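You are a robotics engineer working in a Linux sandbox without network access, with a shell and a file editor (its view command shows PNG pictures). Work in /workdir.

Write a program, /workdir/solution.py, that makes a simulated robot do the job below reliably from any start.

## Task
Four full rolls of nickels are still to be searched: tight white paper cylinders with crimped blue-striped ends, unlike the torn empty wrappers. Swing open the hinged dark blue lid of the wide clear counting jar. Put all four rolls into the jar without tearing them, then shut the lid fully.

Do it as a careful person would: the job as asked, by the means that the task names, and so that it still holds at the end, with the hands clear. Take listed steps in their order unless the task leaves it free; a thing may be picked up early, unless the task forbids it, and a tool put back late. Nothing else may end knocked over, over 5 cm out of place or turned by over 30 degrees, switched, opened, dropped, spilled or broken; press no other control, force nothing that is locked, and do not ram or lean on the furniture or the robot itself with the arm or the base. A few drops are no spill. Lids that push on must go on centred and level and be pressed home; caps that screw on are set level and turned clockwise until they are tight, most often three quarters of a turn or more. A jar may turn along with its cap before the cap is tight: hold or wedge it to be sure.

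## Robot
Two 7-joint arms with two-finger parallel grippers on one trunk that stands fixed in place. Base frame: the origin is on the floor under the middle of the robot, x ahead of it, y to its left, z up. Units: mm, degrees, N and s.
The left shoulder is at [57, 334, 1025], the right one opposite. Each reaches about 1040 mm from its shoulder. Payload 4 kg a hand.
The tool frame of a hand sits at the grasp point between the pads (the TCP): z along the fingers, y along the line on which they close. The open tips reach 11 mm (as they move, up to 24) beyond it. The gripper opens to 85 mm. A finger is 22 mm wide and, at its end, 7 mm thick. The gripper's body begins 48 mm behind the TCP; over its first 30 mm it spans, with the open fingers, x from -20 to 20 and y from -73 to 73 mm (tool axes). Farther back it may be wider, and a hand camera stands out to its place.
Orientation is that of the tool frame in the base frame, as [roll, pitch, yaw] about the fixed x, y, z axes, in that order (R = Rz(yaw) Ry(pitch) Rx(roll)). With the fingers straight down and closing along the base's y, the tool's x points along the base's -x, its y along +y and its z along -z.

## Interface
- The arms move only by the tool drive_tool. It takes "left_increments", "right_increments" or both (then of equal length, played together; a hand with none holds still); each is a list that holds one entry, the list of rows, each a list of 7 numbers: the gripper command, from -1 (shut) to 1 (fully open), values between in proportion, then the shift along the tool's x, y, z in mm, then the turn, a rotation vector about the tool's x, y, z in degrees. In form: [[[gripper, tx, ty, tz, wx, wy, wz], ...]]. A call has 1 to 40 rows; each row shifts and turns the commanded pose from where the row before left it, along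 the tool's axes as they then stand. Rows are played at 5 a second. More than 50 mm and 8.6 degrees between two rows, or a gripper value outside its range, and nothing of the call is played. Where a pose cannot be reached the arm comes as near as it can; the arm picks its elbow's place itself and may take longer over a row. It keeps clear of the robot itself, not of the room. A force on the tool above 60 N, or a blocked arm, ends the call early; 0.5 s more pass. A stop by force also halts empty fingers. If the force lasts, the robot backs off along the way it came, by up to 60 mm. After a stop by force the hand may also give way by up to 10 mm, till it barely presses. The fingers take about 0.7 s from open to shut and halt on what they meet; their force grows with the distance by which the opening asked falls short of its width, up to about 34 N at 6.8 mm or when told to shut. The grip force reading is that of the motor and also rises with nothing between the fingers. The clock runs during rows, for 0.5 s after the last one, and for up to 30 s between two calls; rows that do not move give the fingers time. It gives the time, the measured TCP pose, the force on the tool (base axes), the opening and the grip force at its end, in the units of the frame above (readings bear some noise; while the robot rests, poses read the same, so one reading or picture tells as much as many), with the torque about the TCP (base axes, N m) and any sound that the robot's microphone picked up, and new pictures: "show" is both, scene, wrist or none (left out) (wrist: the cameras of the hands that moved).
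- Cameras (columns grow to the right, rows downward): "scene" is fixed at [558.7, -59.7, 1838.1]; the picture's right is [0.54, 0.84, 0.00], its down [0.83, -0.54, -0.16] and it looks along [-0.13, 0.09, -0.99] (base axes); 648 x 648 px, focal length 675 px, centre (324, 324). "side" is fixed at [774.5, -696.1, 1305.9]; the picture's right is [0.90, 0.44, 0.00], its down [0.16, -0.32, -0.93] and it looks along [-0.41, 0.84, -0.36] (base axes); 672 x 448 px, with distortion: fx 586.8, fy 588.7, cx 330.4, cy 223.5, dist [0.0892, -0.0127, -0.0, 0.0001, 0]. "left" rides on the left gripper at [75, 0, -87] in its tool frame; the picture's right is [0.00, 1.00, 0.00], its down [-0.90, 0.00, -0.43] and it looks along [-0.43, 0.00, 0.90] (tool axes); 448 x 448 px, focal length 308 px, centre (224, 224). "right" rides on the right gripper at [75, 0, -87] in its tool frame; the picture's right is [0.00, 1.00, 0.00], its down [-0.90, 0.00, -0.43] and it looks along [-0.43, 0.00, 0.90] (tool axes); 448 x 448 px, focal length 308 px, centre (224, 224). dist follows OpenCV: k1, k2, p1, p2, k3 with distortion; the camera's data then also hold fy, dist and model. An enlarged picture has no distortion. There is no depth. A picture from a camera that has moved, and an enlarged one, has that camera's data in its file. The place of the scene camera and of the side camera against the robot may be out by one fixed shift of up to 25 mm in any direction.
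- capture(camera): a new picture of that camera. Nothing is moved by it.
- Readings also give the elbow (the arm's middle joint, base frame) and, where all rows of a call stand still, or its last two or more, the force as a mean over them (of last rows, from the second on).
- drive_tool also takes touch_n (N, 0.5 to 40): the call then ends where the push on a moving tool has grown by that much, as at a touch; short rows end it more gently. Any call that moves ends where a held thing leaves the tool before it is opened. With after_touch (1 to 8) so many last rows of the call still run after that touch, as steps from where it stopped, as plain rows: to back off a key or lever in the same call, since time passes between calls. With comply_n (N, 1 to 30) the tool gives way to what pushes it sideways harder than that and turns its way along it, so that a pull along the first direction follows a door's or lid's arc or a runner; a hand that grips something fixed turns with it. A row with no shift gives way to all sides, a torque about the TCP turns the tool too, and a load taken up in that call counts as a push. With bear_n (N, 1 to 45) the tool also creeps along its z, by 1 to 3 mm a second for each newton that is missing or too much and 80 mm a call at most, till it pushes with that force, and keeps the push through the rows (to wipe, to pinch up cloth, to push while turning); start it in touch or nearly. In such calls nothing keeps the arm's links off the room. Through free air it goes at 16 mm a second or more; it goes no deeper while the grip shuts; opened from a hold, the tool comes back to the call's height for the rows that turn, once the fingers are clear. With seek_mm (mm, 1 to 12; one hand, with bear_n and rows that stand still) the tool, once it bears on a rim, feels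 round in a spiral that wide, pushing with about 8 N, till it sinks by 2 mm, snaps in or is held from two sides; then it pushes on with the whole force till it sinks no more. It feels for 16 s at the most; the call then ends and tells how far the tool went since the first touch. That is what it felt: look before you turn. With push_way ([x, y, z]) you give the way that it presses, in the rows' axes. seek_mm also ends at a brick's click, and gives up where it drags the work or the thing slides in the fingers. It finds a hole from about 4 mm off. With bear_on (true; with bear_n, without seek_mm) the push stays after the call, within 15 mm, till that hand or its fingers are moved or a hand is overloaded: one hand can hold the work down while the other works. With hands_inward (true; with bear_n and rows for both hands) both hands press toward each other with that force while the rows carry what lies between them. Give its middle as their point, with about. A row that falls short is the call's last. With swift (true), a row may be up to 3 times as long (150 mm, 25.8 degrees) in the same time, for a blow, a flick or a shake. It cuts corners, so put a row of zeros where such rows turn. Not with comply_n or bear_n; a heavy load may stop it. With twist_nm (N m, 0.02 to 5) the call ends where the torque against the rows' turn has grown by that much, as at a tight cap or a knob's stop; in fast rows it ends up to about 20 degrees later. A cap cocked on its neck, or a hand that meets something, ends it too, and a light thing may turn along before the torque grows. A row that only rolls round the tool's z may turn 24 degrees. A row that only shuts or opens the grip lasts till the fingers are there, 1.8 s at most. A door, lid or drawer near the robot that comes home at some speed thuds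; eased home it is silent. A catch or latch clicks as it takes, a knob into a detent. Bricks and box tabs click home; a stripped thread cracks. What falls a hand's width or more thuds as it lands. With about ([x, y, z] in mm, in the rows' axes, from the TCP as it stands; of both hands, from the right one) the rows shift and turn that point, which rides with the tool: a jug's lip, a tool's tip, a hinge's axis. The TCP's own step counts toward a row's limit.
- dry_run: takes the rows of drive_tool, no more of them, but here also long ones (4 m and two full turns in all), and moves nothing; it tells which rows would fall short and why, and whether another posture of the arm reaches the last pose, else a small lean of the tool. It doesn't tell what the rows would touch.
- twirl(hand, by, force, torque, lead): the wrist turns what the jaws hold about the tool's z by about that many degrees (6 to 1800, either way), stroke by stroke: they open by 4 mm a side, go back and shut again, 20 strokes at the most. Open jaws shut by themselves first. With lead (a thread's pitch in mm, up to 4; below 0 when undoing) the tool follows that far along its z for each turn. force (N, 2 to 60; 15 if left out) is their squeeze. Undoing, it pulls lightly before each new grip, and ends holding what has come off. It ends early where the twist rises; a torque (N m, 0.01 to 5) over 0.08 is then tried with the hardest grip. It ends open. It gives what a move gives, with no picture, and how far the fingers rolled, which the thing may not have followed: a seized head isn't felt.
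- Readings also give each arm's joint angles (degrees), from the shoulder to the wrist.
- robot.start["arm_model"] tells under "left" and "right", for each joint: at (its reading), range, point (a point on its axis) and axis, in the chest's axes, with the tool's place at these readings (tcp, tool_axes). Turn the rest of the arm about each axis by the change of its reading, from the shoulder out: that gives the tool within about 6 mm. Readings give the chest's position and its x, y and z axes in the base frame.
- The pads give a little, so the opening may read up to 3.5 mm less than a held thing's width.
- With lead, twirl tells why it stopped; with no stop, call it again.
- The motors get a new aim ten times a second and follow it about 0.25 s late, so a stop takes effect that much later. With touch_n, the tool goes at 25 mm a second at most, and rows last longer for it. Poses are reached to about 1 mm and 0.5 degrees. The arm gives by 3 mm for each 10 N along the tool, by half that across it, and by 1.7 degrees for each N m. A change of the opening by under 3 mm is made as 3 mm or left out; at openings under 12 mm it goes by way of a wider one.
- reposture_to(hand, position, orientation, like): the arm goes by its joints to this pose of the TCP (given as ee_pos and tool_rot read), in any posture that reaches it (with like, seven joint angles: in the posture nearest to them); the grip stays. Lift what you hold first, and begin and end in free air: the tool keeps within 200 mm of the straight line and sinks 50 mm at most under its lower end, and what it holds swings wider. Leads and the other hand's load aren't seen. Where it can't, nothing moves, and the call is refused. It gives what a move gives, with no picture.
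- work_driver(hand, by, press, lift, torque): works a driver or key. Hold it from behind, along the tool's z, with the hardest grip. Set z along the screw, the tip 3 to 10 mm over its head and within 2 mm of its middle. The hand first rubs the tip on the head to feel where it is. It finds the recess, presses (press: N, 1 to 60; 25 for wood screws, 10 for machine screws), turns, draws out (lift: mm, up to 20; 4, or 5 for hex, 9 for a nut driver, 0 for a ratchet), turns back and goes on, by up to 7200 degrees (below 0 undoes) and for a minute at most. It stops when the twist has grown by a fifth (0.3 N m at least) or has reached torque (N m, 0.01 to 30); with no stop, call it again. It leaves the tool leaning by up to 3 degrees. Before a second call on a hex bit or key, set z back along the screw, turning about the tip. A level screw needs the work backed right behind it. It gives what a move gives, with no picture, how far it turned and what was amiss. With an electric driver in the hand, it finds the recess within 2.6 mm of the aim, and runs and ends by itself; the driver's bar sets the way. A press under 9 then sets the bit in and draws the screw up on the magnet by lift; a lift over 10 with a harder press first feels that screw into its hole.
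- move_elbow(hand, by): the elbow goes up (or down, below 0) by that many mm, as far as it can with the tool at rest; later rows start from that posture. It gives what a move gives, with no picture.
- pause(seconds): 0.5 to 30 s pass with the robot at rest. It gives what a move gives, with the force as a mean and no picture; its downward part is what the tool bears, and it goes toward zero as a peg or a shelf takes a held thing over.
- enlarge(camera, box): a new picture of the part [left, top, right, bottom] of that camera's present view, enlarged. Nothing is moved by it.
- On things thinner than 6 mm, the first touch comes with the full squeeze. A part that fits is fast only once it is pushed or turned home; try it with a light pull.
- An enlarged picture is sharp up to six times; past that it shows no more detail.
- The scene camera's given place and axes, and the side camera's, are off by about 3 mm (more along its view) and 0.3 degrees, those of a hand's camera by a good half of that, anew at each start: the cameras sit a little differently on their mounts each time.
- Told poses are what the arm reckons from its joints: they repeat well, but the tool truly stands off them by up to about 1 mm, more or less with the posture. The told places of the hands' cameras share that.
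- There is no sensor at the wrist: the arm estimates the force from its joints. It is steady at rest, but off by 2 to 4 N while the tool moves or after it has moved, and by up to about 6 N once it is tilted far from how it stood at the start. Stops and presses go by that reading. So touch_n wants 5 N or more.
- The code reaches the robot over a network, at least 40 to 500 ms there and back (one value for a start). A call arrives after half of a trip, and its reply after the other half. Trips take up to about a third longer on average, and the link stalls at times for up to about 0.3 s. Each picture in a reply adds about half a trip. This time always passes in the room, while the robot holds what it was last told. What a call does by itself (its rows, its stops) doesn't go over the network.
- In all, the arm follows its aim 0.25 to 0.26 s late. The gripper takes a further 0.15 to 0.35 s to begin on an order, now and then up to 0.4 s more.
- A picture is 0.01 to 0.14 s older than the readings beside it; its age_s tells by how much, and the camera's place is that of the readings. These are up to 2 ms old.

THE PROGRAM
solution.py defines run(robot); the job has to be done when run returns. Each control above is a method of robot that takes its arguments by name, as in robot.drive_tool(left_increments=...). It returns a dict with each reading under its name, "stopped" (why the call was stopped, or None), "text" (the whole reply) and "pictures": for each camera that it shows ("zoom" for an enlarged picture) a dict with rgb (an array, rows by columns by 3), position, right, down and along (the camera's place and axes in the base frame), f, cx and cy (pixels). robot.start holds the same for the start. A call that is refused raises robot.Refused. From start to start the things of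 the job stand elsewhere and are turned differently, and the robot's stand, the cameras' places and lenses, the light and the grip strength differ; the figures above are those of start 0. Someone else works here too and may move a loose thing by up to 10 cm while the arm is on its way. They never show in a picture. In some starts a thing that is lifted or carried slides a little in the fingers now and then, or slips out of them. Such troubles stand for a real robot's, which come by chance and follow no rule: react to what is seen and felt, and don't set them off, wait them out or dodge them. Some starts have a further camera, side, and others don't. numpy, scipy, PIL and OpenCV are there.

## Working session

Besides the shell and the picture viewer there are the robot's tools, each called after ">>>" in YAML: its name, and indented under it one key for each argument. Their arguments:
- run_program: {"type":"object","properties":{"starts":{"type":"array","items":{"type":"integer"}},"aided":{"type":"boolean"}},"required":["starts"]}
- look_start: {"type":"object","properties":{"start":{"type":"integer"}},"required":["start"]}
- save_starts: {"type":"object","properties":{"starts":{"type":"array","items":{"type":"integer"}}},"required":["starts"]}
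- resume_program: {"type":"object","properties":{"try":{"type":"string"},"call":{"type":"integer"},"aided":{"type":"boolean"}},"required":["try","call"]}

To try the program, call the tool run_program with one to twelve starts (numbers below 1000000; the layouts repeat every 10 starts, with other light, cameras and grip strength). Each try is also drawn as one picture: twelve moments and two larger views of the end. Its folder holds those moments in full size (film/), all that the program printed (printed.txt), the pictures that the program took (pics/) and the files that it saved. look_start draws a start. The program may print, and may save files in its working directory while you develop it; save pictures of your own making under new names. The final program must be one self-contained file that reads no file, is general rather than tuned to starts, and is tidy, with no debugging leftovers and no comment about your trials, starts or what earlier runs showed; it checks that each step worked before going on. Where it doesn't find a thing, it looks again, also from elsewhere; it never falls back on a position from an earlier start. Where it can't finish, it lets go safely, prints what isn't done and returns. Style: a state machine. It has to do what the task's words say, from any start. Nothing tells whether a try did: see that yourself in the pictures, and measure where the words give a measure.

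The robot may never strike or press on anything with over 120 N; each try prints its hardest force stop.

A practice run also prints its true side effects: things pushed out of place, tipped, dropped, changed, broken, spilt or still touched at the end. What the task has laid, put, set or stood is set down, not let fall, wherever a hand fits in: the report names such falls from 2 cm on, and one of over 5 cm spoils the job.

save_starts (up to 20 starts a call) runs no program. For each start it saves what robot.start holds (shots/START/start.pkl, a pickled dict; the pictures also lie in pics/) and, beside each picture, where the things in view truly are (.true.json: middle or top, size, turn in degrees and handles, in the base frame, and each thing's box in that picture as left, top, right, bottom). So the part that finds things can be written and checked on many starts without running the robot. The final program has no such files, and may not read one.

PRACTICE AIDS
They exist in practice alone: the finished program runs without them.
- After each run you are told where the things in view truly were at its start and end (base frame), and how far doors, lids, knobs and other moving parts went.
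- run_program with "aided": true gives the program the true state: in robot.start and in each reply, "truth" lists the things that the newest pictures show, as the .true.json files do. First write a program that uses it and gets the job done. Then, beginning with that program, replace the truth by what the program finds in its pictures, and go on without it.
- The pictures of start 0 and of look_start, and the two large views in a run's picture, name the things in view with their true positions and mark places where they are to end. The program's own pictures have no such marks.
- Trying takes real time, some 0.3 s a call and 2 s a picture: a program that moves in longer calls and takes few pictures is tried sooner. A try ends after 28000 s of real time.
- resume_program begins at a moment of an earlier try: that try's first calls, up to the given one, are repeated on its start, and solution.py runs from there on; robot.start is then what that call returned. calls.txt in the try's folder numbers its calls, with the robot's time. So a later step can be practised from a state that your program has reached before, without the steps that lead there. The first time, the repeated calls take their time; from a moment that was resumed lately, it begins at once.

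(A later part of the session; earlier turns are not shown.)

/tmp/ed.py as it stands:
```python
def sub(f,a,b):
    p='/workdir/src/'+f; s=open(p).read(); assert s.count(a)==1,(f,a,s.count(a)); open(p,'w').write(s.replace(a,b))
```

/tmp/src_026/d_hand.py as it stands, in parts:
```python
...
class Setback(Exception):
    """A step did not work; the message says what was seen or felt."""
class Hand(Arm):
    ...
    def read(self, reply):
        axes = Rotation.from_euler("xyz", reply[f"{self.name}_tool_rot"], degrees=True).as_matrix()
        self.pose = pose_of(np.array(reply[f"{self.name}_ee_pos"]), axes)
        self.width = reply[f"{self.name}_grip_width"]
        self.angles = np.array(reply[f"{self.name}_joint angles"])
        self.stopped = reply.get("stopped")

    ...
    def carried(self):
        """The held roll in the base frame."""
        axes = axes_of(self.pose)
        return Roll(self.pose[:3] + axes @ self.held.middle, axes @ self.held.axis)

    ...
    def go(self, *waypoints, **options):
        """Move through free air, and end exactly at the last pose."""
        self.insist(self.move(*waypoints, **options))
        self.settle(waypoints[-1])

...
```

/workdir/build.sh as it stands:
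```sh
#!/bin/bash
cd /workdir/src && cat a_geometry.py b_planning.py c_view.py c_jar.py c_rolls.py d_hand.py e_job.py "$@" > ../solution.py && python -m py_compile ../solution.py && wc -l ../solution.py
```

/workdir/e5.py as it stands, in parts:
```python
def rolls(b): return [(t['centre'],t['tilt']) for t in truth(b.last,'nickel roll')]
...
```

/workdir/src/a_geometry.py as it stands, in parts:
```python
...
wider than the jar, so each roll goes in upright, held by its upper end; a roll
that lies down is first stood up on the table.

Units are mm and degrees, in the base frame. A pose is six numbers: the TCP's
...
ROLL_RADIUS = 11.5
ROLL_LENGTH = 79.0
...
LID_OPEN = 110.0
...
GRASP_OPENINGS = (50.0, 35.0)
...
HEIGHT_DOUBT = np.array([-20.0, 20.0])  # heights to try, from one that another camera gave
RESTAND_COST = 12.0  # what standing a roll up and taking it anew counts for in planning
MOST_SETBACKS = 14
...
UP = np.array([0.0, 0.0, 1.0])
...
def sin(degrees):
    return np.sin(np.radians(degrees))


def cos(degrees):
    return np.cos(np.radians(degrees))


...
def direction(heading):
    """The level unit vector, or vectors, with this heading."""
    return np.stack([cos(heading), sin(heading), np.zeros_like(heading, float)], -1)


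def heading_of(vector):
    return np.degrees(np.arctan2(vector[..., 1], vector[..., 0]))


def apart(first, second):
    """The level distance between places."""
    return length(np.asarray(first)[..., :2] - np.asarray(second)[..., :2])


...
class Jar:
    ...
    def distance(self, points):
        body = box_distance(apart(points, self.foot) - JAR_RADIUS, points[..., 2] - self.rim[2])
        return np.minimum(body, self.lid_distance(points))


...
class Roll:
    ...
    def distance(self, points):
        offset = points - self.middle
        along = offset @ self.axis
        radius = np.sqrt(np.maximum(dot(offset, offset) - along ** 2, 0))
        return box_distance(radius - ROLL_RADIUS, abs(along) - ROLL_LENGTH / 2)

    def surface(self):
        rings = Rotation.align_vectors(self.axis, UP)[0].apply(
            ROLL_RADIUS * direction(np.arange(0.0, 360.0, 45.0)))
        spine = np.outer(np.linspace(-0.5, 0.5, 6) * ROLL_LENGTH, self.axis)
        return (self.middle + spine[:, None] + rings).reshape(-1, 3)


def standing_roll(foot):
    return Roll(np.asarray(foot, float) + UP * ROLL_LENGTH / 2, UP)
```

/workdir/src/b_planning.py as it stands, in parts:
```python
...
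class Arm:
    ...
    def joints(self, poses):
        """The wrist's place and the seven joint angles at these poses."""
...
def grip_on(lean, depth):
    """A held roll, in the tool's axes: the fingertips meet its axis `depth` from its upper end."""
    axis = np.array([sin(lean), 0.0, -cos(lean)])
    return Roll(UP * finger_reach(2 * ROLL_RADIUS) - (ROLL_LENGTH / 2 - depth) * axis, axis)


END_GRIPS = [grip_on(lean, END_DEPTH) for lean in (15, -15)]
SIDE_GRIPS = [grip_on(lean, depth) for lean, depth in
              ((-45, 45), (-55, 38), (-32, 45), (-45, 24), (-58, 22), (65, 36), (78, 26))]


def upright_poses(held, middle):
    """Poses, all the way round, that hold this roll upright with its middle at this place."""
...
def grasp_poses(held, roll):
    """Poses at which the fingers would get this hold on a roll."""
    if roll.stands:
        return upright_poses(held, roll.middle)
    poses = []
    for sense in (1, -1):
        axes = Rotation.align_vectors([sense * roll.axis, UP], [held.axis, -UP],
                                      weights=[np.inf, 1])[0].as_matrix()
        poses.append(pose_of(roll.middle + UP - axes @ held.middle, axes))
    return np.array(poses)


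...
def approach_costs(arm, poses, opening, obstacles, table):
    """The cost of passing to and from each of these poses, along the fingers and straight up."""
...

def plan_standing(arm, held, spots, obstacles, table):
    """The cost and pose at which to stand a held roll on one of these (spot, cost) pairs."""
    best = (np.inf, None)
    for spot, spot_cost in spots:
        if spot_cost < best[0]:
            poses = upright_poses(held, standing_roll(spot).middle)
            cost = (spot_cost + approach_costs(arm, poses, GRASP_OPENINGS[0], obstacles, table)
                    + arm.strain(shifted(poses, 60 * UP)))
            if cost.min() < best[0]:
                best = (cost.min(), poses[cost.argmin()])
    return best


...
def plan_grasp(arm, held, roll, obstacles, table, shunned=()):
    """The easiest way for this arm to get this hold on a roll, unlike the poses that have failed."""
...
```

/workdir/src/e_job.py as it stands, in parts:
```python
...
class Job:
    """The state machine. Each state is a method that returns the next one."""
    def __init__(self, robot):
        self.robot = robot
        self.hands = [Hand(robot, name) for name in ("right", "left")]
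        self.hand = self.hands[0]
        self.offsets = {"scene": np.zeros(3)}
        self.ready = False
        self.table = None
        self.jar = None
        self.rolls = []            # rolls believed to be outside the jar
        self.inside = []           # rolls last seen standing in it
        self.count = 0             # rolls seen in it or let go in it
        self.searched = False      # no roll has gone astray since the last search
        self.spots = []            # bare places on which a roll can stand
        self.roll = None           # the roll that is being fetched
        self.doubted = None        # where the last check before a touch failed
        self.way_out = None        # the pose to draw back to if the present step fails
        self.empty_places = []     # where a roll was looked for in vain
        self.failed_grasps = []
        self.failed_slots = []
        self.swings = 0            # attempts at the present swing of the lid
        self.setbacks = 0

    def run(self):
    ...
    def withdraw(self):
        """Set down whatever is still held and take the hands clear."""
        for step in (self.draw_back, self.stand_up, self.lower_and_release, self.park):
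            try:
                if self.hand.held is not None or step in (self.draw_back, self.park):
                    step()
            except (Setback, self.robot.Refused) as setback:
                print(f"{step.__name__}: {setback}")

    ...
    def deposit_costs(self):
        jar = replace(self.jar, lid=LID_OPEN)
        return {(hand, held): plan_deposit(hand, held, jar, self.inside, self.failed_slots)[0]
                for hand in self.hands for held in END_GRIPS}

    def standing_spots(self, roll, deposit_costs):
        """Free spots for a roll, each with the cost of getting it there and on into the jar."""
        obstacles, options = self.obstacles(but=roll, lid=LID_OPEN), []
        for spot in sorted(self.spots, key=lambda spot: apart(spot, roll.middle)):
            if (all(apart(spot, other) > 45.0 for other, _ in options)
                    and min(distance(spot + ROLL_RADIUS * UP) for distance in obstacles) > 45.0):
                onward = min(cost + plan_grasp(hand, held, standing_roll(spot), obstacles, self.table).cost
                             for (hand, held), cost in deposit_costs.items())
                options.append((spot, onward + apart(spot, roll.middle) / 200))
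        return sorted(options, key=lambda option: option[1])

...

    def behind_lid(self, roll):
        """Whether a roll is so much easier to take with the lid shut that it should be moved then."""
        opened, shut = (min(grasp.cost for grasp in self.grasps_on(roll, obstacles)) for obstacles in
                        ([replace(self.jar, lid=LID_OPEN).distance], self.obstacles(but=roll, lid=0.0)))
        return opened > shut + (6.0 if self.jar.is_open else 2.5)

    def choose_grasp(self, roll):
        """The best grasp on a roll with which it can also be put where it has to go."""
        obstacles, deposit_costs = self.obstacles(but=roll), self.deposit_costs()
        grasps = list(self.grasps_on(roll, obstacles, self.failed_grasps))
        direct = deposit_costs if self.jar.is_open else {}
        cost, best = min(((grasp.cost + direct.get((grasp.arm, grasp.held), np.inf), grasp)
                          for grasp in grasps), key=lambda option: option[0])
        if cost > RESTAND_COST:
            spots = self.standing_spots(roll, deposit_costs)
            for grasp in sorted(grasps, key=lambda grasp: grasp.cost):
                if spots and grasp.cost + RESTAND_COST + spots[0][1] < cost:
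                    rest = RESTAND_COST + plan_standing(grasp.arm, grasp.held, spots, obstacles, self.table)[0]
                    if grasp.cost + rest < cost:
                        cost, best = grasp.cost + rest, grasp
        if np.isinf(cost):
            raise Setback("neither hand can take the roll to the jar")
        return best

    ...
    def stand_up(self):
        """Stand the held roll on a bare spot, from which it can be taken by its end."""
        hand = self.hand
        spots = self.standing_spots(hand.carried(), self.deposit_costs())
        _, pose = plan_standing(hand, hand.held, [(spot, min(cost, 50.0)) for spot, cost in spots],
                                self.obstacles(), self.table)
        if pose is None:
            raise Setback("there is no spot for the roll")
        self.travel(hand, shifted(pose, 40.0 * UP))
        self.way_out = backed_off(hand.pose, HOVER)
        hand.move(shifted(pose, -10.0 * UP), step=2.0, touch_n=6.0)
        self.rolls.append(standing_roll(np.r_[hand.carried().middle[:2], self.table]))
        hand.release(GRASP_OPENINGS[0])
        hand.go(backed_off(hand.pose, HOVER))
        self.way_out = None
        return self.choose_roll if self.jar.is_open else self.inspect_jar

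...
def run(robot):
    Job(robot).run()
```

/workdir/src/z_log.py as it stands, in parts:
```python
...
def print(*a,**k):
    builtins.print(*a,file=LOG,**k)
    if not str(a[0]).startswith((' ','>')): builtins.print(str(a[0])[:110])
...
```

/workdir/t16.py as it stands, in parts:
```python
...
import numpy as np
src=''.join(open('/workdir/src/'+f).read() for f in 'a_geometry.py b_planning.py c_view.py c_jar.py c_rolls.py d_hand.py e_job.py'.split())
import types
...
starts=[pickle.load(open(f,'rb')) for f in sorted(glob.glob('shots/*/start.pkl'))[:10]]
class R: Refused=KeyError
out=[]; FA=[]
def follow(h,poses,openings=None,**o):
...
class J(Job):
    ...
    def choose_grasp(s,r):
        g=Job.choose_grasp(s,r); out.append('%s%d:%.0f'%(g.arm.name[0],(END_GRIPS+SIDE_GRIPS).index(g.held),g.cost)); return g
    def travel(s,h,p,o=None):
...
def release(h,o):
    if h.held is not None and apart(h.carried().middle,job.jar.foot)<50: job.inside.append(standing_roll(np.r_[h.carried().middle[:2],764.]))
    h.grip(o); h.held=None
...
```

```bash
cd /workdir; cp -r src src_v1; cat > /tmp/p1.py <<'EOF'
import sys; sys.path.insert(0,'/tmp')
from ed import sub
B='b_planning.py'; E='e_job.py'; A='a_geometry.py'
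sub(A,'''def standing_roll(foot):
    return Roll(np.asarray(foot, float) + UP * ROLL_LENGTH / 2, UP)
''','''def standing_roll(foot):
    return Roll(np.asarray(foot, float) + UP * ROLL_LENGTH / 2, UP)


def lying_roll(ground, heading):
    return Roll(ground + UP * ROLL_RADIUS, direction(heading))
''')
sub(A,'''that lies down is first stood up on the table.
''','''that lies down is first stood up on the table, and before that laid out anew
if it lies so that it cannot be.
''')
sub(A,"RESTAND_COST = 12.0  # what standing a roll up and taking it anew counts for in planning","REGRASP_COST = 12.0  # what setting a roll down and taking it anew counts for in planning")
sub(B,'''END_GRIPS = [''','''# An end grip fits into the jar, a side grip can stand a roll up, a top grip can only lay it elsewhere.
END_GRIPS = [''')
sub(B,'''(65, 36), (78, 26))]
''','''(65, 36), (78, 26))]
TOP_GRIPS = [grip_on(90, depth) for depth in (ROLL_LENGTH / 2, 18)]
''')
sub(B,'''    for sense in (1, -1):
        axes = Rotation.align_vectors([sense * roll.axis, UP], [held.axis, -UP],
                                      weights=[np.inf, 1])[0].as_matrix()
''','''    for sense, tilt in itertools.product((1, -1), (0, -20, 20) if held in TOP_GRIPS else (0,)):
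        upward = cos(tilt) * UP + sin(tilt) * np.cross(UP, roll.axis)
        axes = Rotation.align_vectors([sense * roll.axis, upward], [held.axis, -UP],
                                      weights=[np.inf, 1])[0].as_matrix()
''')
sub(B,'''def plan_standing(arm, held, spots, obstacles, table):
    """The cost and pose at which to stand a held roll on one of these (spot, cost) pairs."""
    best = (np.inf, None)
    for spot, spot_cost in spots:
        if spot_cost < best[0]:
            poses = upright_poses(held, standing_roll(spot).middle)
            cost = (spot_cost + approach_costs(''','''def plan_setting(arm, held, berths, obstacles, table):
    """The cost and pose at which to set a held roll down as one of these (roll, cost) pairs."""
    best = (np.inf, None)
    for berth, berth_cost in berths:
        if berth_cost < best[0]:
            poses = grasp_poses(held, berth)
            cost = (berth_cost + approach_costs(''')
s=open('/workdir/src/'+E).read()
a=s.index('    def standing_spots('); b=s.index('    def behind_lid(')
s=s[:a]+'''    def berths(self, roll, upright):
        """Ways for a roll to stand, or to lie, on a free spot, each with the cost of going on from there."""
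        obstacles, spots = self.obstacles(but=roll, lid=LID_OPEN), []
        for spot in sorted(self.spots, key=lambda spot: apart(spot, roll.middle)):
            if (all(apart(spot, other) > 45.0 for other in spots)
                    and min(distance(spot + ROLL_RADIUS * UP) for distance in obstacles) > 45.0):
                spots.append(spot)
        if upright:
            berths, onward = map(standing_roll, spots), self.deposit_costs()
        else:
            berths = itertools.starmap(lying_roll, itertools.product(spots, range(0, 180, 30)))
            onward = dict.fromkeys(itertools.product(self.hands, SIDE_GRIPS[:2]), REGRASP_COST)
        options = [(berth, apart(berth.middle, roll.middle) / 200
                    + min(cost + plan_grasp(hand, held, berth, obstacles, self.table).cost
                          for (hand, held), cost in onward.items())) for berth in berths]
        return sorted(options, key=lambda option: option[1])

    def grasps_on(self, roll, obstacles, shunned=()):
        grips = END_GRIPS + SIDE_GRIPS if roll.stands else SIDE_GRIPS + TOP_GRIPS
        for hand, (rank, held) in itertools.product(self.hands, enumerate(grips)):
            grasp = plan_grasp(hand, held, roll, obstacles, self.table, shunned)
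            bother = 0.1 * rank + 0.7 * (hand is not self.hand) + 4.0 * (held in TOP_GRIPS)
            yield replace(grasp, cost=grasp.cost + bother)

'''+s[b:]
a=s.index('    def choose_grasp('); b=s.index('        if np.isinf(cost):\n            raise Setback("neither hand can take')
s=s[:a]+'''    def choose_grasp(self, roll):
        """The best grasp on a roll with which it can also be put where it has to go."""
        obstacles = self.obstacles(but=roll)
        grasps = sorted(self.grasps_on(roll, obstacles, self.failed_grasps), key=lambda grasp: grasp.cost)
        direct = self.deposit_costs() if self.jar.is_open else {}
        cost, best = min(((grasp.cost + direct.get((grasp.arm, grasp.held), np.inf), grasp)
                          for grasp in grasps), key=lambda option: option[0])
        for regrasps, grips in enumerate((END_GRIPS + SIDE_GRIPS, TOP_GRIPS), 1):
            berths = self.berths(roll, upright=regrasps == 1) if cost > regrasps * REGRASP_COST else []
            for grasp in grasps:
                total = grasp.cost + REGRASP_COST
                if berths and grasp.held in grips and total + berths[0][1] < cost:
                    total += plan_setting(grasp.arm, grasp.held, berths, obstacles, self.table)[0]
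                    if total < cost:
                        cost, best = total, grasp
'''+s[b:]
s=s.replace('stand_up','set_down')
open('/workdir/src/'+E,'w').write(s)
sub(E,'''        """Stand the held roll on a bare spot, from which it can be taken by its end."""
        hand = self.hand
        spots = self.standing_spots(hand.carried(), self.deposit_costs())
        _, pose = plan_standing(hand, hand.held, [(spot, min(cost, 50.0)) for spot, cost in spots],
                                self.obstacles(), self.table)
''','''        """Set the held roll on a bare spot for a better grasp: upright, if the grip allows it."""
        hand = self.hand
        berths = self.berths(hand.carried(), upright=hand.held not in TOP_GRIPS)
        _, pose = plan_setting(hand, hand.held, [(berth, min(cost, 50.0)) for berth, cost in berths],
                               self.obstacles(), self.table)
''')
sub(E,"        self.rolls.append(standing_roll(np.r_[hand.carried().middle[:2], self.table]))\n        hand.release(GRASP_OPENINGS[0])","        self.rolls.append(hand.carried())\n        hand.release(GRASP_OPENINGS[0])")
sub(E,"# bare places on which a roll can stand","# bare places on which a roll can be set down")
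EOF
python /tmp/p1.py; sed -i 's/stand_up/set_down/; s/(END_GRIPS+SIDE_GRIPS)/(END_GRIPS+SIDE_GRIPS+TOP_GRIPS)/' src/z_log.py t16.py; grep -n "RESTAND\|plan_standing\|standing_spots\|stand_up" src/*.py; cat src/z_prelude.py | head -40
cat > t21.py <<'EOF'
import sys; N=int(sys.argv[2]); SEED=int(sys.argv[1]); sys.argv=['x',str(SEED),'0']
exec(open('t16.py').read())
def follow2(h,poses,openings=None,**o):
    return follow(h,poses,openings,**o)
L=[(580,80,[448,-128],175),(530,-20,[444,-138],108),(530,30,[456,-255],349),(480,30,[408,-87],276),(530,-20,[455,-235],237),(580,30,[487,-32],75),(530,-20,[520,-187],40),(580,30,[507,-67],28),(530,30,[536,-218],83),(530,80,[488,-19],124)]
n=0
while n<N:
    r=R(); r.start=starts[n%10]; job=J(r); job.table=760.; job.offsets.update(left=0,right=0)
    bx,by,foot,hd=L[7 if n==0 else rng.integers(10)]; jar=job.jar=Jar(np.r_[foot,760.],hd,110.)
    d=rng.uniform(66,260); b=rng.uniform(0,360)
    roll=Roll(jar.foot+d*direction(b)+12.5*UP,direction(rng.uniform(0,180)))
    if n==0: roll=Roll(np.array([663,31,773.]),direction(24.))
    if not(roll.middle[0]>350 and jar.distance(roll.surface()).min()>0): continue
    for h in job.hands: h.opening=h.width=50.; h.pose=h.rest.copy(); h.angles=h.joints(h.pose)[1]
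    if min(plan_grasp(h,g,roll,[jar.distance],760.).cost for h in job.hands for g in SIDE_GRIPS)<4: continue
    n+=1
    job.rolls=[roll]; job.inside=[standing_roll(jar.foot+23*direction(hd+q)+4*UP) for q in (45,135,225)]; job.count=3
    job.spots=[np.array([bx+62.,by+d,760.]) for d in range(-40,130,20)]+[np.array([bx,by+120,760.]),np.array([bx,by,760.])]
    out.clear(); t0=time.time(); job.run()
    o=[x for i,x in enumerate(out) if x not in out[max(i-3,0):i] or not x.startswith('[')]
    print(foot,hd,roll.middle[:2],round(heading_of(roll.axis)),'gap %.0f'%jar.distance(roll.surface()).min(),*o,'%.0fs'%(time.time()-t0),flush=True)
EOF
(timeout 550 python t21.py 1 20 > o1.txt &  timeout 550 python t21.py 2 20 > o3.txt; wait); cut -c1-230 o1.txt o3.txt
```

```text
src/z_prelude.py:14:        fetch(True); job.standing_spots=lambda *a:[(spot,0)]; job.stand_up(); del job.standing_spots

def run(robot):
    """test only: first put one standing and one lying roll behind the hinge, then do the job afresh"""
    global JOB
    JOB=job=Job(Proxy(robot))
    job.get_ready(); job.find_jar(); job.inspect_jar(); job.find_rolls()
    jar=job.jar
    def fetch(stands):
        job.roll=min([r for r in job.rolls if r.stands==stands],key=lambda r:apart(r.middle,jar.foot))
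        st=job.inspect_roll
        while job.hand.held is None: st=st()
    try:
        spot=jar.foot-102*jar.front
        fetch(True); job.standing_spots=lambda *a:[(spot,0)]; job.stand_up(); del job.standing_spots
        fetch(False); h=job.hand; c=h.carried()
        grid=sorted(level_grid(np.r_[c.middle[:2],job.table+11.5],150,15).reshape(-1,3),key=lambda p:apart(p,c.middle))
        for p in grid:
            r=Roll(p,c.axis); ps=shifted(h.pose,p-c.middle)
            if p[0]<c.middle[0]-45 and p[1]>jar.foot[1]+40 and h.clearance(h.surface,np.array([ps,backed_off(ps,50),backed_off(ps,95)]),job.obstacles()).min()>20 and job.behind_lid(r):
                print('   lay at',p); break
        else: ps=shifted(h.pose,-25*UP); print('   no place')
        job.travel(h,shifted(ps,40*UP)); h.move(shifted(ps,-8*UP),step=2.,touch_n=6.); h.release(50.); h.go(backed_off(h.pose,95))
    except Setback as e:
        print('prelude:',e); job.draw_back()
    job.rolls=[]; job.searched=False; job.spots=[]; job.failed_grasps=[]; job.park()
    print('   PRELUDE END',job.robot.n)
    job.get_ready=job.find_jar
    job.run()
[507, -67] 28 [663.  31.] 24 gap 89 r9:5 r2:1 r0:0 shutl ok 6s
[536, -218] 83 [ 487. -279.] 153 gap 11 [take_roll: neither hand can take the roll to the jar] [Not done: 3 of 4 rolls are known to be in the jar, and its l] 24s
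[448, -128] 175 [ 461. -241.] 38 gap 33 r9:5 l2:1 r0:1 shutr ok 11s
[488, -19] 124 [576. -79.] 3 gap 15 shutr r8:1 openr r0:0 shutr ok 8s
[444, -138] 108 [ 476. -200.] 11 gap 1 [take_roll: neither hand can take the roll to the jar] [Not done: 3 of 4 rolls are known to be in the jar, and its l] 24s
[507, -67] 28 [408. -58.] 68 gap 30 shutl l6:1 openl l0:0 shutl ok 13s
[444, -138] 108 [ 448. -234.] 56 gap 5 shutr r7:2 openr r0:0 shutr ok 7s
[536, -218] 83 [ 571. -156.] 135 gap 2 [take_roll: neither hand can take the roll to the jar] [Not done: 3 of 4 rolls are known to be in the jar, and its l] 21s
[455, -235] 237 [ 423. -159.] 46 gap 9 shutr l5:3 openr r1:0 shutr ok 7s
[520, -187] 40 [ 773. -199.] 8 gap 158 [take_roll: neither hand can take the roll to the jar] [Not done: 3 of 4 rolls are known to be in the jar, and its l] 21s
[488, -19] 124 [ 696. -109.] 162 gap 131 r10:5 l2:1 l0:0 shutr ok 6s
[536, -218] 83 [ 695. -180.] 18 gap 68 r9:5 l2:1 r0:1 shutr ok 5s
[520, -187] 40 [ 691. -327.] 176 gap 128 r9:5 r2:0 r0:0 shutl ok 6s
[456, -255] 349 [ 505. -200.] 145 gap 7 [take_roll: neither hand can take the roll to the jar] [Not done: 3 of 4 rolls are known to be in the jar, and its l] 20s
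[536, -218] 83 [ 500. -320.] 23 gap 21 r10:7 
   right [ 484. -336.  821.    8.  -18. -157.] -> [611.   1. 837.   0.   0.  30.] strain 0.0 0.0 clear [  9. 125.]
 [set_down: no free way for the right hand] l2:1 r0:1 shutr ok 56s
[536, -218] 83 [ 680. -174.] 44 gap 56 r9:5 l2:1 r0:1 shutr ok 5s
[520, -187] 40 [ 427. -331.] 21 gap 79 r9:5 r2:0 r0:0 shutl ok 22s
[488, -19] 124 [433. -72.] 113 gap 6 shutr r5:5 openr r0:0 shutr ok 24s
[488, -19] 124 [705. -85.] 148 gap 130 r10:5 l2:1 l0:0 shutr ok 6s
[488, -19] 124 [699. -79.] 167 gap 125 r10:5 l2:1 l0:0 shutr ok 6s
[507, -67] 28 [663.  31.] 24 gap 89 r9:5 r2:1 r0:0 shutl ok 6s
[536, -218] 83 [ 695. -123.] 46 gap 89 r8:5 r0:0 shutr ok 4s
[455, -235] 237 [ 484. -152.] 12 gap 9 shutr r7:3 openr r1:0 shutr ok 9s
[487, -32] 75 [668. -45.] 173 gap 87 r9:5 r2:0 r0:0 shutl ok 7s
[488, -19] 124 [457.  77.] 10 gap 34 r10:5 l2:1 l0:0 shutr ok 7s
[536, -218] 83 [ 525. -301.] 19 gap 9 shutr r10:8 openr l2:1 r0:1 shutr ok 24s
[520, -187] 40 [647. -51.] 33 gap 90 r9:5 r2:0 r0:0 shutl ok 6s
[536, -218] 83 [ 725. -187.] 15 gap 96 r9:5 l2:1 r0:1 shutr ok 6s
[520, -187] 40 [ 480. -276.] 161 gap 31 shutl l5:1 openl l0:0 shutl ok 22s
[507, -67] 28 [525.  26.] 0 gap 26 r10:6 l2:1 l0:0 shutl ok 6s
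[507, -67] 28 [423. -89.] 88 gap 17 shutl r6:3 openl l0:0 shutl ok 30s
[488, -19] 124 [704. -20.] 2 gap 121 r9:5 l2:1 l0:0 shutr ok 6s
[448, -128] 175 [646. -65.] 166 gap 114 r10:5 r2:0 r0:0 shutr ok 6s
[520, -187] 40 [ 557. -242.] 38 gap 0 [take_roll: neither hand can take the roll to the jar] [Not done: 3 of 4 rolls are known to be in the jar, and its l] 21s
[444, -138] 108 [457. -58.] 3 gap 13 r6:7 r0:0 shutr ok 3s
[520, -187] 40 [ 474. -292.] 155 gap 49 shutl l5:1 openl l0:0 shutl ok 20s
[448, -128] 175 [ 434. -197.] 173 gap 4 [take_roll: neither hand can take the roll to the jar] [Not done: 3 of 4 rolls are known to be in the jar, and its l] 21s
[488, -19] 124 [508.  56.] 15 gap 1 r10:8 l2:1 l0:0 shutr ok 6s
[536, -218] 83 [ 694. -188.] 31 gap 65 r9:5 l2:1 r0:1 shutr ok 6s
[448, -128] 175 [545. -65.] 5 gap 20 r10:5 r2:0 r0:0 shutr ok 6s
```

```bash
cd /workdir; cat > src/z_top.py <<'EOF'


_go=Job.grasps_on
def grasps_on(self,roll,obstacles,shunned=()):
    """test only: every lying roll is first moved with a top grip"""
    done=self.__dict__.setdefault('topped',[0])
    for g in _go(self,roll,obstacles,shunned):
        if not roll.stands and done[0]<2 and self.tag=='take_roll' and g.held not in TOP_GRIPS: g=replace(g,cost=np.inf)
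        if not roll.stands and done[0]==1 and self.tag=='take_roll' and g.held is TOP_GRIPS[0]: g=replace(g,cost=np.inf)
        yield g
Job.grasps_on=grasps_on
_gp=grasp_poses
def grasp_poses(held,roll):
    P=_gp(held,roll)
    return P[[1,2,4,5]] if held in TOP_GRIPS and JOB.__dict__.get('topped',[0])[0]==1 else P
_sd=Job.set_down
def set_down(self):
    top=self.hand.held in TOP_GRIPS
    r=_sd(self)
    if top: self.topped[0]+=1; print('   laid',self.rolls[-1].middle,heading_of(self.rolls[-1].axis))
    return r
Job.set_down=set_down
EOF
./build.sh z_log.py
```

```text
1666 ../solution.py
```

>>> resume_program:
  try: "029_start107"
  call: 128

```text
start 107: the program ran to its end; ended at 529 s after 149 calls; force stops 0; side effects: none; picture: runs/030_start107/film.png
truly, at the start (base frame, mm): counting jar lid middle [508.0, -66.0, 897.0], turned to -0.0 degrees (shut 0.0, open 110.0); nickel roll middle [710.0, 31.0, 774.0], turned -90.0 degrees; counting jar middle [507.0, -67.0, 825.0], turned 118.0 degrees; nickel roll middle [715.0, 141.0, 774.0], turned -90.0 degrees; nickel roll middle [580.0, 30.0, 800.0], turned -90.0 degrees; nickel roll middle [580.0, 150.0, 800.0], turned -90.0 degrees; jar reset button middle [480.0, -81.0, 904.0], slid to -0.0 (shut 0.0, open 2.0); crimped wrapper end middle [580.0, 150.0, 833.0], turned -90.0 degrees; crimped wrapper end middle [580.0, 30.0, 833.0], turned -90.0 degrees; crimped wrapper end middle [682.0, 141.0, 774.0], turned -90.0 degrees; crimped wrapper end middle [677.0, 31.0, 774.0], turned -90.0 degrees
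truly, at the end (base frame, mm): counting jar lid middle [508.0, -67.0, 897.0], turned to -0.0 degrees (shut 0.0, open 110.0); nickel roll middle [483.0, -60.0, 804.0], turned -110.0 degrees; counting jar middle [507.0, -67.0, 825.0], turned 117.0 degrees; nickel roll middle [501.0, -89.0, 804.0], turned 75.0 degrees; nickel roll middle [529.0, -73.0, 804.0], turned -45.0 degrees; nickel roll middle [516.0, -46.0, 804.0], turned -21.0 degrees
truly, parts that move: counting jar lid turns from 0 (shut) to 110 (open) degrees: -0 at the start, -0 to 110 on the way, -0 at the end; jar reset button slides from 0 (shut) to 2 (open) mm: -0 at the start, -0 to -0 on the way, -0 at the end; left coin feeler slides from 0 (shut) to 5 (open) mm: -0 at the start, -0 to -0 on the way, -0 at the end; right coin feeler slides from 0 (shut) to 5 (open) mm: -0 at the start, -0 to -0 on the way, -0 at the end
set_down: the roll slipped out of the right hand
Done: all four rolls are in the jar and its lid is shut.
```

```bash
cd /workdir; cat runs/030_start107/log.txt | cut -c1-170; ./build.sh z_log.py z_top.py
```

```text
> get_ready 0 0 r dev 2 
> find_jar 6 244 r dev 2 
> inspect_jar 7 244 r dev 2 
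   jar [507.4 -68.1 759. ] 27.3 110.0 in 2 2
> find_rolls 12 253 r dev 25 
   rolls [([665.0, 31.0], 'L'), ([716.0, 142.0], 'L')]
> choose_roll 20 260 r dev 1 
> inspect_roll 20 260 r dev 1 
   rolls [([663.0, 30.0], 'L'), ([716.0, 142.0], 'L')]
> take_roll 24 272 r dev 9 
   grasp right 9 [666.   22.8 795.8   8.  -18.3  23.5] 50.0 5.2
> set_down 33 289 r dev 25 
   STOP 36 stopped in row 25 (right hand): the force on the tool changed by as much as was asked; the commanded pose now lies on the row's line, as far along as the tool 
> choose_roll 39 305 r dev 10 
> inspect_roll 39 305 r dev 10 
   rolls [([714.0, 141.0], 'L'), ([649.0, 72.0], 'L')]
> take_roll 43 309 r dev 2 
   grasp right 2 [639.4  77.7 790.2 -38.9  22.6 -30.2] 50.0 0.0
> set_down 53 326 r dev 23 
   STOP 54 stopped in row 27 (right hand): the held thing left the tool; the commanded pose is now the measured one
set_down: the roll slipped out of the right hand
> recover 54 332 r dev 31 
> inspect_jar 57 342 r dev 25 
   jar [507.6 -67.9 759. ] 27.2 110.0 in 2 2
> choose_roll 62 348 r dev 46 
> inspect_roll 62 348 r dev 46 
   rolls [([643.0, 81.0], 'S'), ([716.0, 141.0], 'L')]
> take_roll 66 354 r dev 37 
   grasp right 1 [643.1  75.  846.9  -0.  -15.  270. ] 50.0 0.3
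> put_in_jar 74 371 r dev 30 
> inspect_jar 82 389 r dev 48 
   jar [507.7 -68.  759. ] 27.1 110.0 in 3 3
> choose_roll 86 394 r dev 55 
> inspect_roll 86 394 r dev 55 
   rolls [([716.0, 141.0], 'L')]
> take_roll 89 399 r dev 39 
   grasp right 2 [704.6 140.9 790.2 -45.   -0.1   0.1] 50.0 0.0
> set_down 98 414 r dev 20 
   STOP 100 stopped in row 28 (right hand): the force on the tool changed by as much as was asked; the commanded pose now lies on the row's line, as far along as the tool
> choose_roll 103 432 r dev 73 
> inspect_roll 103 432 r dev 73 
   rolls [([649.0, 112.0], 'S')]
> take_roll 106 438 r dev 52 
   grasp right 0 [642.9 112.1 846.9 -15.    0.  360. ] 50.0 0.0
> put_in_jar 115 453 r dev 49 
> inspect_jar 123 473 r dev 38 
   jar [507.6 -68.5 759. ] 27.3 110.0 in 4 4
> shut_lid 127 476 r dev 46 
> inspect_jar 142 518 l dev 44 
   jar [506.5 -66.3 759. ] 27.6 0.0 in 4 4
> withdraw 147 522 l dev 35 
Done: all four rolls are in the jar and its lid is shut.
1688 ../solution.py
```

>>> run_program:
  starts: [110,113,115,118]
  aided: true

```text
start 110: the program ran to its end; ended at 924 s after 431 calls; force stops 0; side effects: none; picture: runs/031_start110/film.png
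truly, at the start (base frame, mm): counting jar lid middle [447.0, -128.0, 897.0], turned to -0.0 degrees (shut 0.0, open 110.0); nickel roll middle [710.0, 81.0, 774.0], turned -90.0 degrees; counting jar middle [448.0, -128.0, 825.0], turned -95.0 degrees; nickel roll middle [715.0, 191.0, 774.0], turned -90.0 degrees; nickel roll middle [580.0, 80.0, 800.0], turned -90.0 degrees; nickel roll middle [580.0, 200.0, 800.0], turned -90.0 degrees; jar reset button middle [478.0, -131.0, 904.0], slid to -0.0 (shut 0.0, open 2.0); crimped wrapper end middle [580.0, 200.0, 833.0], turned -90.0 degrees; crimped wrapper end middle [580.0, 80.0, 833.0], turned -90.0 degrees
truly, at the end (base frame, mm): counting jar lid middle [531.0, -133.0, 947.0], turned to 110.0 degrees (shut 0.0, open 110.0); nickel roll middle [673.0, 60.0, 773.0], turned -137.0 degrees; counting jar middle [449.0, -128.0, 825.0], turned -93.0 degrees; nickel roll middle [648.0, 158.0, 771.0], turned -92.0 degrees; nickel roll middle [434.0, -112.0, 804.0], turned -46.0 degrees; nickel roll middle [461.0, -146.0, 804.0], turned 150.0 degrees
truly, parts that move: counting jar lid turns from 0 (shut) to 110 (open) degrees: -0 at the start, -0 to 110 on the way, 110 at the end; jar reset button slides from 0 (shut) to 2 (open) mm: -0 at the start, -0 to -0 on the way, -0 at the end; right coin feeler slides from 0 (shut) to 5 (open) mm: -0 at the start, -0 to -0 on the way, -0 at the end; left coin feeler slides from 0 (shut) to 5 (open) mm: -0 at the start, -0 to -0 on the way, -0 at the end; small loupe lens turns from 0 (shut) to -170 (open) degrees: -0 at the start, -0 to -0 on the way, -0 at the end
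set_down: the roll slipped out of the left hand
take_roll: the fingers did not shut on a roll
take_roll: the roll slipped out of the left hand
set_down: the roll slipped out of the left hand
take_roll: the roll slipped out of the left hand
take_roll: the fingers did not shut on a roll
take_roll: the roll slipped out of the left hand
set_down: the roll slipped out of the left hand
take_roll: the fingers did not shut on a roll
take_roll: the fingers did not shut on a roll
take_roll: the fingers did not shut on a roll
take_roll: the fingers did not shut on a roll
take_roll: the fingers did not shut on a roll
take_roll: the fingers did not shut on a roll
set_down: the roll slipped out of the left hand
Not done: 2 of 4 rolls are known to be in the jar, and its lid is not shut.

start 113: the program ran to its end; ended at 541 s after 261 calls; force stops 0; side effects: none; picture: runs/031_start113/film.png
truly, at the start (base frame, mm): counting jar lid middle [408.0, -88.0, 897.0], turned to -0.0 degrees (shut 0.0, open 110.0); nickel roll middle [610.0, 31.0, 774.0], turned -90.0 degrees; counting jar middle [408.0, -87.0, 825.0], turned 6.0 degrees; nickel roll middle [615.0, 141.0, 774.0], turned -90.0 degrees; nickel roll middle [480.0, 30.0, 800.0], turned -90.0 degrees; nickel roll middle [480.0, 150.0, 800.0], turned -90.0 degrees; jar reset button middle [405.0, -57.0, 904.0], slid to -0.0 (shut 0.0, open 2.0); crimped wrapper end middle [480.0, 150.0, 833.0], turned -90.0 degrees; crimped wrapper end middle [480.0, 30.0, 833.0], turned -90.0 degrees; crimped wrapper end middle [582.0, 141.0, 774.0], turned -90.0 degrees; crimped wrapper end middle [577.0, 31.0, 774.0], turned -90.0 degrees; nickel middle [630.0, -240.0, 765.0], turned -90.0 degrees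; nickel middle [630.0, -267.0, 765.0], turned -40.0 degrees; nickel middle [630.0, -294.0, 765.0], turned 10.0 degrees; coin tray middle [645.0, -270.0, 773.0], turned -90.0 degrees; nickel middle [658.0, -240.0, 765.0], turned 60.0 degrees
truly, at the end (base frame, mm): counting jar lid middle [408.0, -88.0, 897.0], turned to -0.0 degrees (shut 0.0, open 110.0); nickel roll middle [392.0, -105.0, 804.0], turned -150.0 degrees; counting jar middle [408.0, -87.0, 825.0], turned 5.0 degrees; nickel roll middle [421.0, -72.0, 804.0], turned 122.0 degrees; nickel roll middle [389.0, -71.0, 804.0], turned 120.0 degrees; nickel roll middle [424.0, -100.0, 804.0], turned -134.0 degrees; index card middle [625.0, -440.0, 760.0], turned -90.0 degrees
truly, parts that move: counting jar lid turns from 0 (shut) to 110 (open) degrees: -0 at the start, -0 to 110 on the way, -0 at the end; jar reset button slides from 0 (shut) to 2 (open) mm: -0 at the start, -0 to -0 on the way, -0 at the end; left coin feeler slides from 0 (shut) to 5 (open) mm: -0 at the start, -0 to -0 on the way, -0 at the end; right coin feeler slides from 0 (shut) to 5 (open) mm: -0 at the start, -0 to -0 on the way, -0 at the end; small loupe lens turns from 0 (shut) to -170 (open) degrees: -0 at the start, -0 to -0 on the way, -0 at the end; large loupe lens turns from 0 (shut) to -170 (open) degrees: -145 at the start, -145 to -145 on the way, -145 at the end
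put_in_jar: the roll slipped out of the right hand
Done: all four rolls are in the jar and its lid is shut.

start 115: the program ran to its end; ended at 535 s after 278 calls; force stops 0; side effects: none; picture: runs/031_start115/film.png
truly, at the start (base frame, mm): counting jar lid middle [487.0, -31.0, 897.0], turned to -0.0 degrees (shut 0.0, open 110.0); nickel roll middle [710.0, 31.0, 774.0], turned -90.0 degrees; counting jar middle [487.0, -32.0, 825.0], turned 165.0 degrees; nickel roll middle [715.0, 141.0, 774.0], turned -90.0 degrees; nickel roll middle [580.0, 30.0, 800.0], turned -90.0 degrees; nickel roll middle [580.0, 150.0, 800.0], turned -90.0 degrees; jar reset button middle [479.0, -61.0, 904.0], slid to -0.0 (shut 0.0, open 2.0); crimped wrapper end middle [580.0, 150.0, 833.0], turned -90.0 degrees; crimped wrapper end middle [580.0, 30.0, 833.0], turned -90.0 degrees; crimped wrapper end middle [682.0, 141.0, 774.0], turned -90.0 degrees
truly, at the end (base frame, mm): counting jar lid middle [487.0, -32.0, 897.0], turned to -0.0 degrees (shut 0.0, open 110.0); nickel roll middle [477.0, -14.0, 804.0], turned -56.0 degrees; counting jar middle [487.0, -33.0, 825.0], turned 165.0 degrees; nickel roll middle [468.0, -45.0, 804.0], turned -72.0 degrees; nickel roll middle [509.0, -21.0, 804.0], turned -90.0 degrees; nickel roll middle [501.0, -53.0, 804.0], turned 179.0 degrees
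truly, parts that move: counting jar lid turns from 0 (shut) to 110 (open) degrees: -0 at the start, -0 to 110 on the way, -0 at the end; jar reset button slides from 0 (shut) to 2 (open) mm: -0 at the start, -0 to -0 on the way, -0 at the end; right coin feeler slides from 0 (shut) to 5 (open) mm: -0 at the start, -0 to -0 on the way, -0 at the end; left coin feeler slides from 0 (shut) to 5 (open) mm: -0 at the start, -0 to -0 on the way, -0 at the end
set_down: the roll slipped out of the left hand
set_down: the roll slipped out of the right hand
Done: all four rolls are in the jar and its lid is shut.

start 118: the program ran to its end; ended at 613 s after 312 calls; force stops 0; side effects: none; picture: runs/031_start118/film.png
truly, at the start (base frame, mm): counting jar lid middle [536.0, -217.0, 897.0], turned to -0.0 degrees (shut 0.0, open 110.0); nickel roll middle [660.0, 31.0, 774.0], turned -90.0 degrees; counting jar middle [536.0, -218.0, 825.0], turned 173.0 degrees; nickel roll middle [665.0, 141.0, 774.0], turned -90.0 degrees; nickel roll middle [530.0, 30.0, 800.0], turned -90.0 degrees; nickel roll middle [530.0, 150.0, 800.0], turned -90.0 degrees; jar reset button middle [533.0, -248.0, 904.0], slid to -0.0 (shut 0.0, open 2.0); crimped wrapper end middle [530.0, 150.0, 833.0], turned -90.0 degrees; crimped wrapper end middle [530.0, 30.0, 833.0], turned -90.0 degrees
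truly, at the end (base frame, mm): counting jar lid middle [536.0, -217.0, 897.0], turned to -0.0 degrees (shut 0.0, open 110.0); nickel roll middle [549.0, -237.0, 804.0], turned 164.0 degrees; counting jar middle [536.0, -218.0, 825.0], turned 173.0 degrees; nickel roll middle [517.0, -231.0, 804.0], turned -61.0 degrees; nickel roll middle [520.0, -199.0, 804.0], turned 45.0 degrees; nickel roll middle [555.0, -204.0, 804.0], turned -135.0 degrees; jar reset button middle [533.0, -248.0, 904.0], slid to -0.0 (shut 0.0, open 2.0); right coin feeler middle [525.0, -217.0, 895.0], slid to -0.0 (shut 0.0, open 5.0); left coin feeler middle [548.0, -220.0, 895.0], slid to -0.0 (shut 0.0, open 5.0); crimped wrapper end middle [517.0, -231.0, 837.0], turned -61.0 degrees
truly, parts that move: counting jar lid turns from 0 (shut) to 110 (open) degrees: -0 at the start, -0 to 110 on the way, -0 at the end; jar reset button slides from 0 (shut) to 2 (open) mm: -0 at the start, -0 to -0 on the way, -0 at the end; right coin feeler slides from 0 (shut) to 5 (open) mm: -0 at the start, -0 to -0 on the way, -0 at the end; left coin feeler slides from 0 (shut) to 5 (open) mm: -0 at the start, -0 to -0 on the way, -0 at the end; small loupe lens turns from 0 (shut) to -170 (open) degrees: -0 at the start, -0 to -0 on the way, -0 at the end
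take_roll: the fingers did not shut on a roll
take_roll: the roll slipped out of the right hand
take_roll: the roll slipped out of the right hand
take_roll: the fingers did not shut on a roll
Done: all four rolls are in the jar and its lid is shut.
```

```bash
cd /workdir; for s in 110 113 115 118; do echo == $s; grep -v "^>\|   jar\|STOP.*changed by" runs/031_start$s/log.txt | cut -c1-130 | awk '!/rolls/' ; done
```

```text
== 110
   grasp right 0 [579.6  73.3 850.   -0.  -15.  450. ] 50.0 0.0
   grasp right 0 [577.8 193.7 850.   -3.9 -14.5 435. ] 50.0 0.0
   grasp left 9 [711.   88.3 798.8   0.   20.   -0.1] 50.0 5.4
   STOP 100 stopped in row 11 (left hand): the held thing left the tool; the commanded pose is now the measured one
set_down: the roll slipped out of the left hand
   grasp left 9 [654.   53.  800.3  -0.   -0.  -26.3] 50.0 4.7
take_roll: the fingers did not shut on a roll
   grasp left 10 [669.8  36.3 798.8  -8.7 -18.  -25.9] 50.0 5.1
   STOP 140 stopped in row 8 (left hand): the held thing left the tool; the commanded pose is now the measured one
take_roll: the roll slipped out of the left hand
   grasp left 10 [677.7  37.7 798.8  -9.8 -17.4 -29.3] 50.0 5.1
   STOP 163 stopped in row 3 (left hand): the held thing left the tool; the commanded pose is now the measured one
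set_down: the roll slipped out of the left hand
   grasp left 9 [659.5  47.4 798.8 -13.2 -15.  -41.3] 50.0 4.8
   STOP 182 stopped in row 5 (left hand): the held thing left the tool; the commanded pose is now the measured one
take_roll: the roll slipped out of the left hand
   grasp left 9 [661.   48.7 798.8 -13.4 -14.8 -42.1] 50.0 4.8
take_roll: the fingers did not shut on a roll
   grasp left 9 [716.8 199.4 798.8  -0.3  20.    0.8] 50.0 4.7
   STOP 224 stopped in row 7 (left hand): the held thing left the tool; the commanded pose is now the measured one
take_roll: the roll slipped out of the left hand
   grasp left 9 [716.6 200.4 798.8  -0.6  20.    1.7] 50.0 4.7
   STOP 248 stopped in row 6 (left hand): the held thing left the tool; the commanded pose is now the measured one
set_down: the roll slipped out of the left hand
   grasp left 9 [674.5 175.4 798.8  -0.7  20.    2.1] 50.0 4.7
   STOP 273 stopped in row 21 (left hand): the held thing left the tool; the commanded pose is now the measured one
   laid [648.8 152.1 780.3] -0.09999999999999878
   grasp left 10 [669.7 160.7 798.8   0.7  20.   -2.1] 50.0 4.8
   STOP 286 stopped in row 2 (left hand): the held thing left the tool; the commanded pose is now the measured one
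take_roll: the fingers did not shut on a roll
   grasp left 10 [669.4 142.4 798.8  -0.7 -20.   -2.1] 50.0 5.0
   STOP 309 stopped in row 2 (left hand): the held thing left the tool; the commanded pose is now the measured one
take_roll: the fingers did not shut on a roll
   grasp right 10 [645.1  63.6 798.8 -13.4 -14.8 137.8] 50.0 5.7
take_roll: the fingers did not shut on a roll
   grasp left 10 [656.2  76.5 798.8  13.8  14.5 136.5] 50.0 7.1
   STOP 358 stopped in row 2 (left hand): the held thing left the tool; the commanded pose is now the measured one
take_roll: the fingers did not shut on a roll
   grasp left 10 [626.6 150.1 798.8  -0.4 -20.  178.9] 50.0 5.4
take_roll: the fingers did not shut on a roll
   grasp left 10 [670.1 166.  798.8   0.7  20.   -2. ] 50.0 7.8
   STOP 402 stopped in row 2 (left hand): the held thing left the tool; the commanded pose is now the measured one
take_roll: the fingers did not shut on a roll
   grasp left 10 [677.7  34.4 798.8 -13.7 -14.6 -43.1] 50.0 7.9
   STOP 428 stopped in row 5 (left hand): the held thing left the tool; the commanded pose is now the measured one
set_down: the roll slipped out of the left hand
== 113
   grasp right 1 [477.8  37.6 847.4  -3.9  14.5 465. ] 50.0 0.8
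   cpu 8
   grasp right 0 [473.8 154.7 847.4 -13.    7.5 330. ] 50.0 0.0
   STOP 75 stopped in row 5 (right hand): the held thing left the tool; the commanded pose is now the measured one
put_in_jar: the roll slipped out of the right hand
   grasp right 0 [479.8 134.8 847.4 -15.    0.  360. ] 50.0 0.0
   grasp right 9 [610.1  24.1 796.3  -0.1 -20.   -0.2] 50.0 4.7
   laid [546.7  73.5 771. ] 150.0
   grasp right 10 [559.8  54.9 796.3 -10.2 -17.2 -30.5] 50.0 5.3
   laid [547.9  74.6 773.5] 90.10000000000001
   grasp right 2 [549.5  63.8 790.6   0.2 -45.   90.2] 50.0 0.0
   FORE 154 [188. 188.] [  68.6 -231.2 -158.5]
   FORE 158 [139. 139.] [  71.  -223.3 -149.2]
   FORE 159 [111. 111.] [  72.9 -216.9 -143.2]
   FORE 160 [112. 112.] [  72.2 -216.8 -143.4]
   FORE 161 [112. 112.] [  72.2 -216.8 -143.4]
   FORE 162 [131. 131.] [  79.4 -214.6 -142.9]
   grasp left 0 [540.1  75.8 847.4 -14.5  -3.9 375. ] 50.0 0.7
   grasp right 2 [601.4 141.  790.6 -45.    0.2  -0.2] 50.0 0.7
   grasp right 1 [549.3 111.5 847.4   7.5 -13.  300. ] 50.0 0.2
   FORE 249 [313. 313.] [   0.  -262.7 -143.9]
   FORE 250 [286. 286.] [ -23.1 -260.8 -149.8]
   FORE 251 [266. 266.] [ -27.3 -261.  -151.5]
   FORE 252 [354. 354.] [ -42.3 -257.9 -150.3]
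== 115
   grasp left 0 [574.7  26.3 848.2 -13.   -7.5 390. ] 50.0 0.0
   grasp left 0 [574.9 146.5 848.2 -13.   -7.5 390. ] 50.0 0.0
   grasp left 9 [710.7  38.7 797.1   0.1  20.   -0.2] 50.0 4.8
   STOP 98 stopped in row 6 (left hand): the held thing left the tool; the commanded pose is now the measured one
set_down: the roll slipped out of the left hand
   grasp left 9 [697.7  39.1 797.1   2.4  19.9  -6.9] 50.0 4.7
   laid [646.3  46.1 774.6] -29.89999999999999
   grasp left 10 [658.2  27.4 797.1 -10.1 -17.3 -30.4] 50.0 4.8
   laid [646.1  46.1 774.6] -29.699999999999992
   grasp right 2 [634.9  52.8 791.4 -38.9  22.6 -30.2] 50.0 0.8
   grasp right 0 [640.   48.8 848.2 -13.    7.5 330. ] 50.0 0.0
   FORE 180 [119. 117.] [ 134.5 -178.  -131.7]
   FORE 181 [119. 117.] [ 135.4 -177.9 -131.6]
   FORE 182 [185. 180.] [ 142.7 -162.9 -121.3]
   grasp right 2 [705.1 140.1 791.4 -45.    0.3  -0.4] 50.0 0.2
   STOP 201 stopped in row 12 (right hand): the held thing left the tool; the commanded pose is now the measured one
set_down: the roll slipped out of the right hand
   grasp right 2 [653.3 144.2 791.4 -44.4   7.3  -9.3] 50.0 0.0
   grasp right 1 [644.1 118.6 848.2  -3.9 -14.5 255. ] 50.0 0.4
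   FORE 267 [305. 305.] [  64.2  238.5 -122.3]
   FORE 268 [281. 281.] [  44.3  249.4 -136.2]
   FORE 269 [262. 262.] [  45.2  247.7 -133. ]
   FORE 270 [345. 345.] [  26.7  255.3 -134.7]
   FORE 271 [345. 345.] [  25.8  255.1 -135.3]
== 118
   grasp right 0 [523.1  29.7 848.6 -15.    0.  360. ] 50.0 0.0
   grasp right 0 [530.7 143.1 848.6  -0.  -15.  450. ] 50.0 0.0
   grasp right 9 [661.   21.5 797.5  -0.  -20.   -0.1] 50.0 4.8
   laid [595.    1.  773.6] 150.3
   grasp right 10 [606.8 -23.4 797.5  -9.9 -17.4 -29.7] 50.0 5.2
take_roll: the fingers did not shut on a roll
   grasp right 10 [567.9  -3.  797.5  -9.9 -17.4 150.3] 50.0 5.5
   FORE 127 [206. 161.] [ 134.  -188.9 -128. ]
   FORE 131 [190. 121.] [ 123.1 -189.9 -129.2]
   FORE 132 [162. 100.] [ 118.  -191.4 -129.9]
   FORE 133 [162. 100.] [ 118.  -191.4 -129.9]
   FORE 134 [174. 107.] [ 120.2 -189.9 -131.4]
   STOP 134 stopped in row 4 (right hand): the held thing left the tool; the commanded pose is now the measured one
take_roll: the roll slipped out of the right hand
   FORE 135 [174. 107.] [ 120.1 -189.7 -130.4]
   FORE 136 [207. 159.] [ 136.  -189.3 -131.4]
   grasp right 10 [569.1  -0.2 797.5 -10.6 -17.  148.1] 50.0 5.5
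   FORE 148 [209. 149.] [ 147.9 -193.8 -150.4]
   FORE 149 [211. 149.] [ 147.8 -193.  -150.5]
   FORE 153 [192. 108.] [ 134.7 -197.4 -152.8]
   FORE 154 [164.  88.] [ 126.1 -197.7 -150. ]
   FORE 155 [164.  88.] [ 126.  -197.6 -150. ]
   FORE 156 [179.  97.] [ 130.8 -195.7 -152.4]
   STOP 156 stopped in row 5 (right hand): the held thing left the tool; the commanded pose is now the measured one
take_roll: the roll slipped out of the right hand
   FORE 157 [180.  97.] [ 130.7 -195.6 -152.4]
   FORE 158 [211. 150.] [ 148.3 -193.3 -149.6]
   grasp right 10 [569.    2.3 797.5 -10.9 -16.8 147. ] 50.0 5.4
   FORE 170 [212. 147.] [ 152.2 -193.8 -155.7]
   FORE 171 [214. 147.] [ 152.  -194.  -155.6]
   FORE 175 [194. 107.] [ 138.4 -196.8 -157.9]
   FORE 176 [194. 108.] [ 138.2 -197.7 -156.6]
   FORE 177 [163.  81.] [ 129.6 -200.3 -158.7]
   FORE 178 [166.  85.] [ 131.2 -197.7 -156.4]
   FORE 179 [169.  86.] [ 131.  -197.4 -156. ]
   FORE 180 [167.  85.] [ 131.  -197.8 -155.9]
take_roll: the fingers did not shut on a roll
   FORE 181 [215. 149.] [ 151.3 -192.3 -152.6]
   grasp left 10 [687.3 148.9 797.5  -0.   20.    0. ] 50.0 5.5
   laid [595.8 140.  772.7] 0.2999999999999988
   grasp right 2 [582.8 141.9 791.8 -45.    0.1  -0.1] 50.0 0.7
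   FORE 224 [170.  42.] [  69.1 -149.5 -116.2]
   FORE 225 [138.  15.] [  63.6 -152.9 -119. ]
   FORE 226 [138.  15.] [  63.4 -153.  -118.5]
   grasp right 1 [594.6 136.5 848.6  -0.  -15.  270. ] 50.0 0.2
   grasp right 2 [583.1   4.2 791.8 -37.6  24.7 -33.2] 50.0 0.2
   grasp right 1 [594.9   3.1 848.6  -7.5  13.  480. ] 50.0 0.1
```

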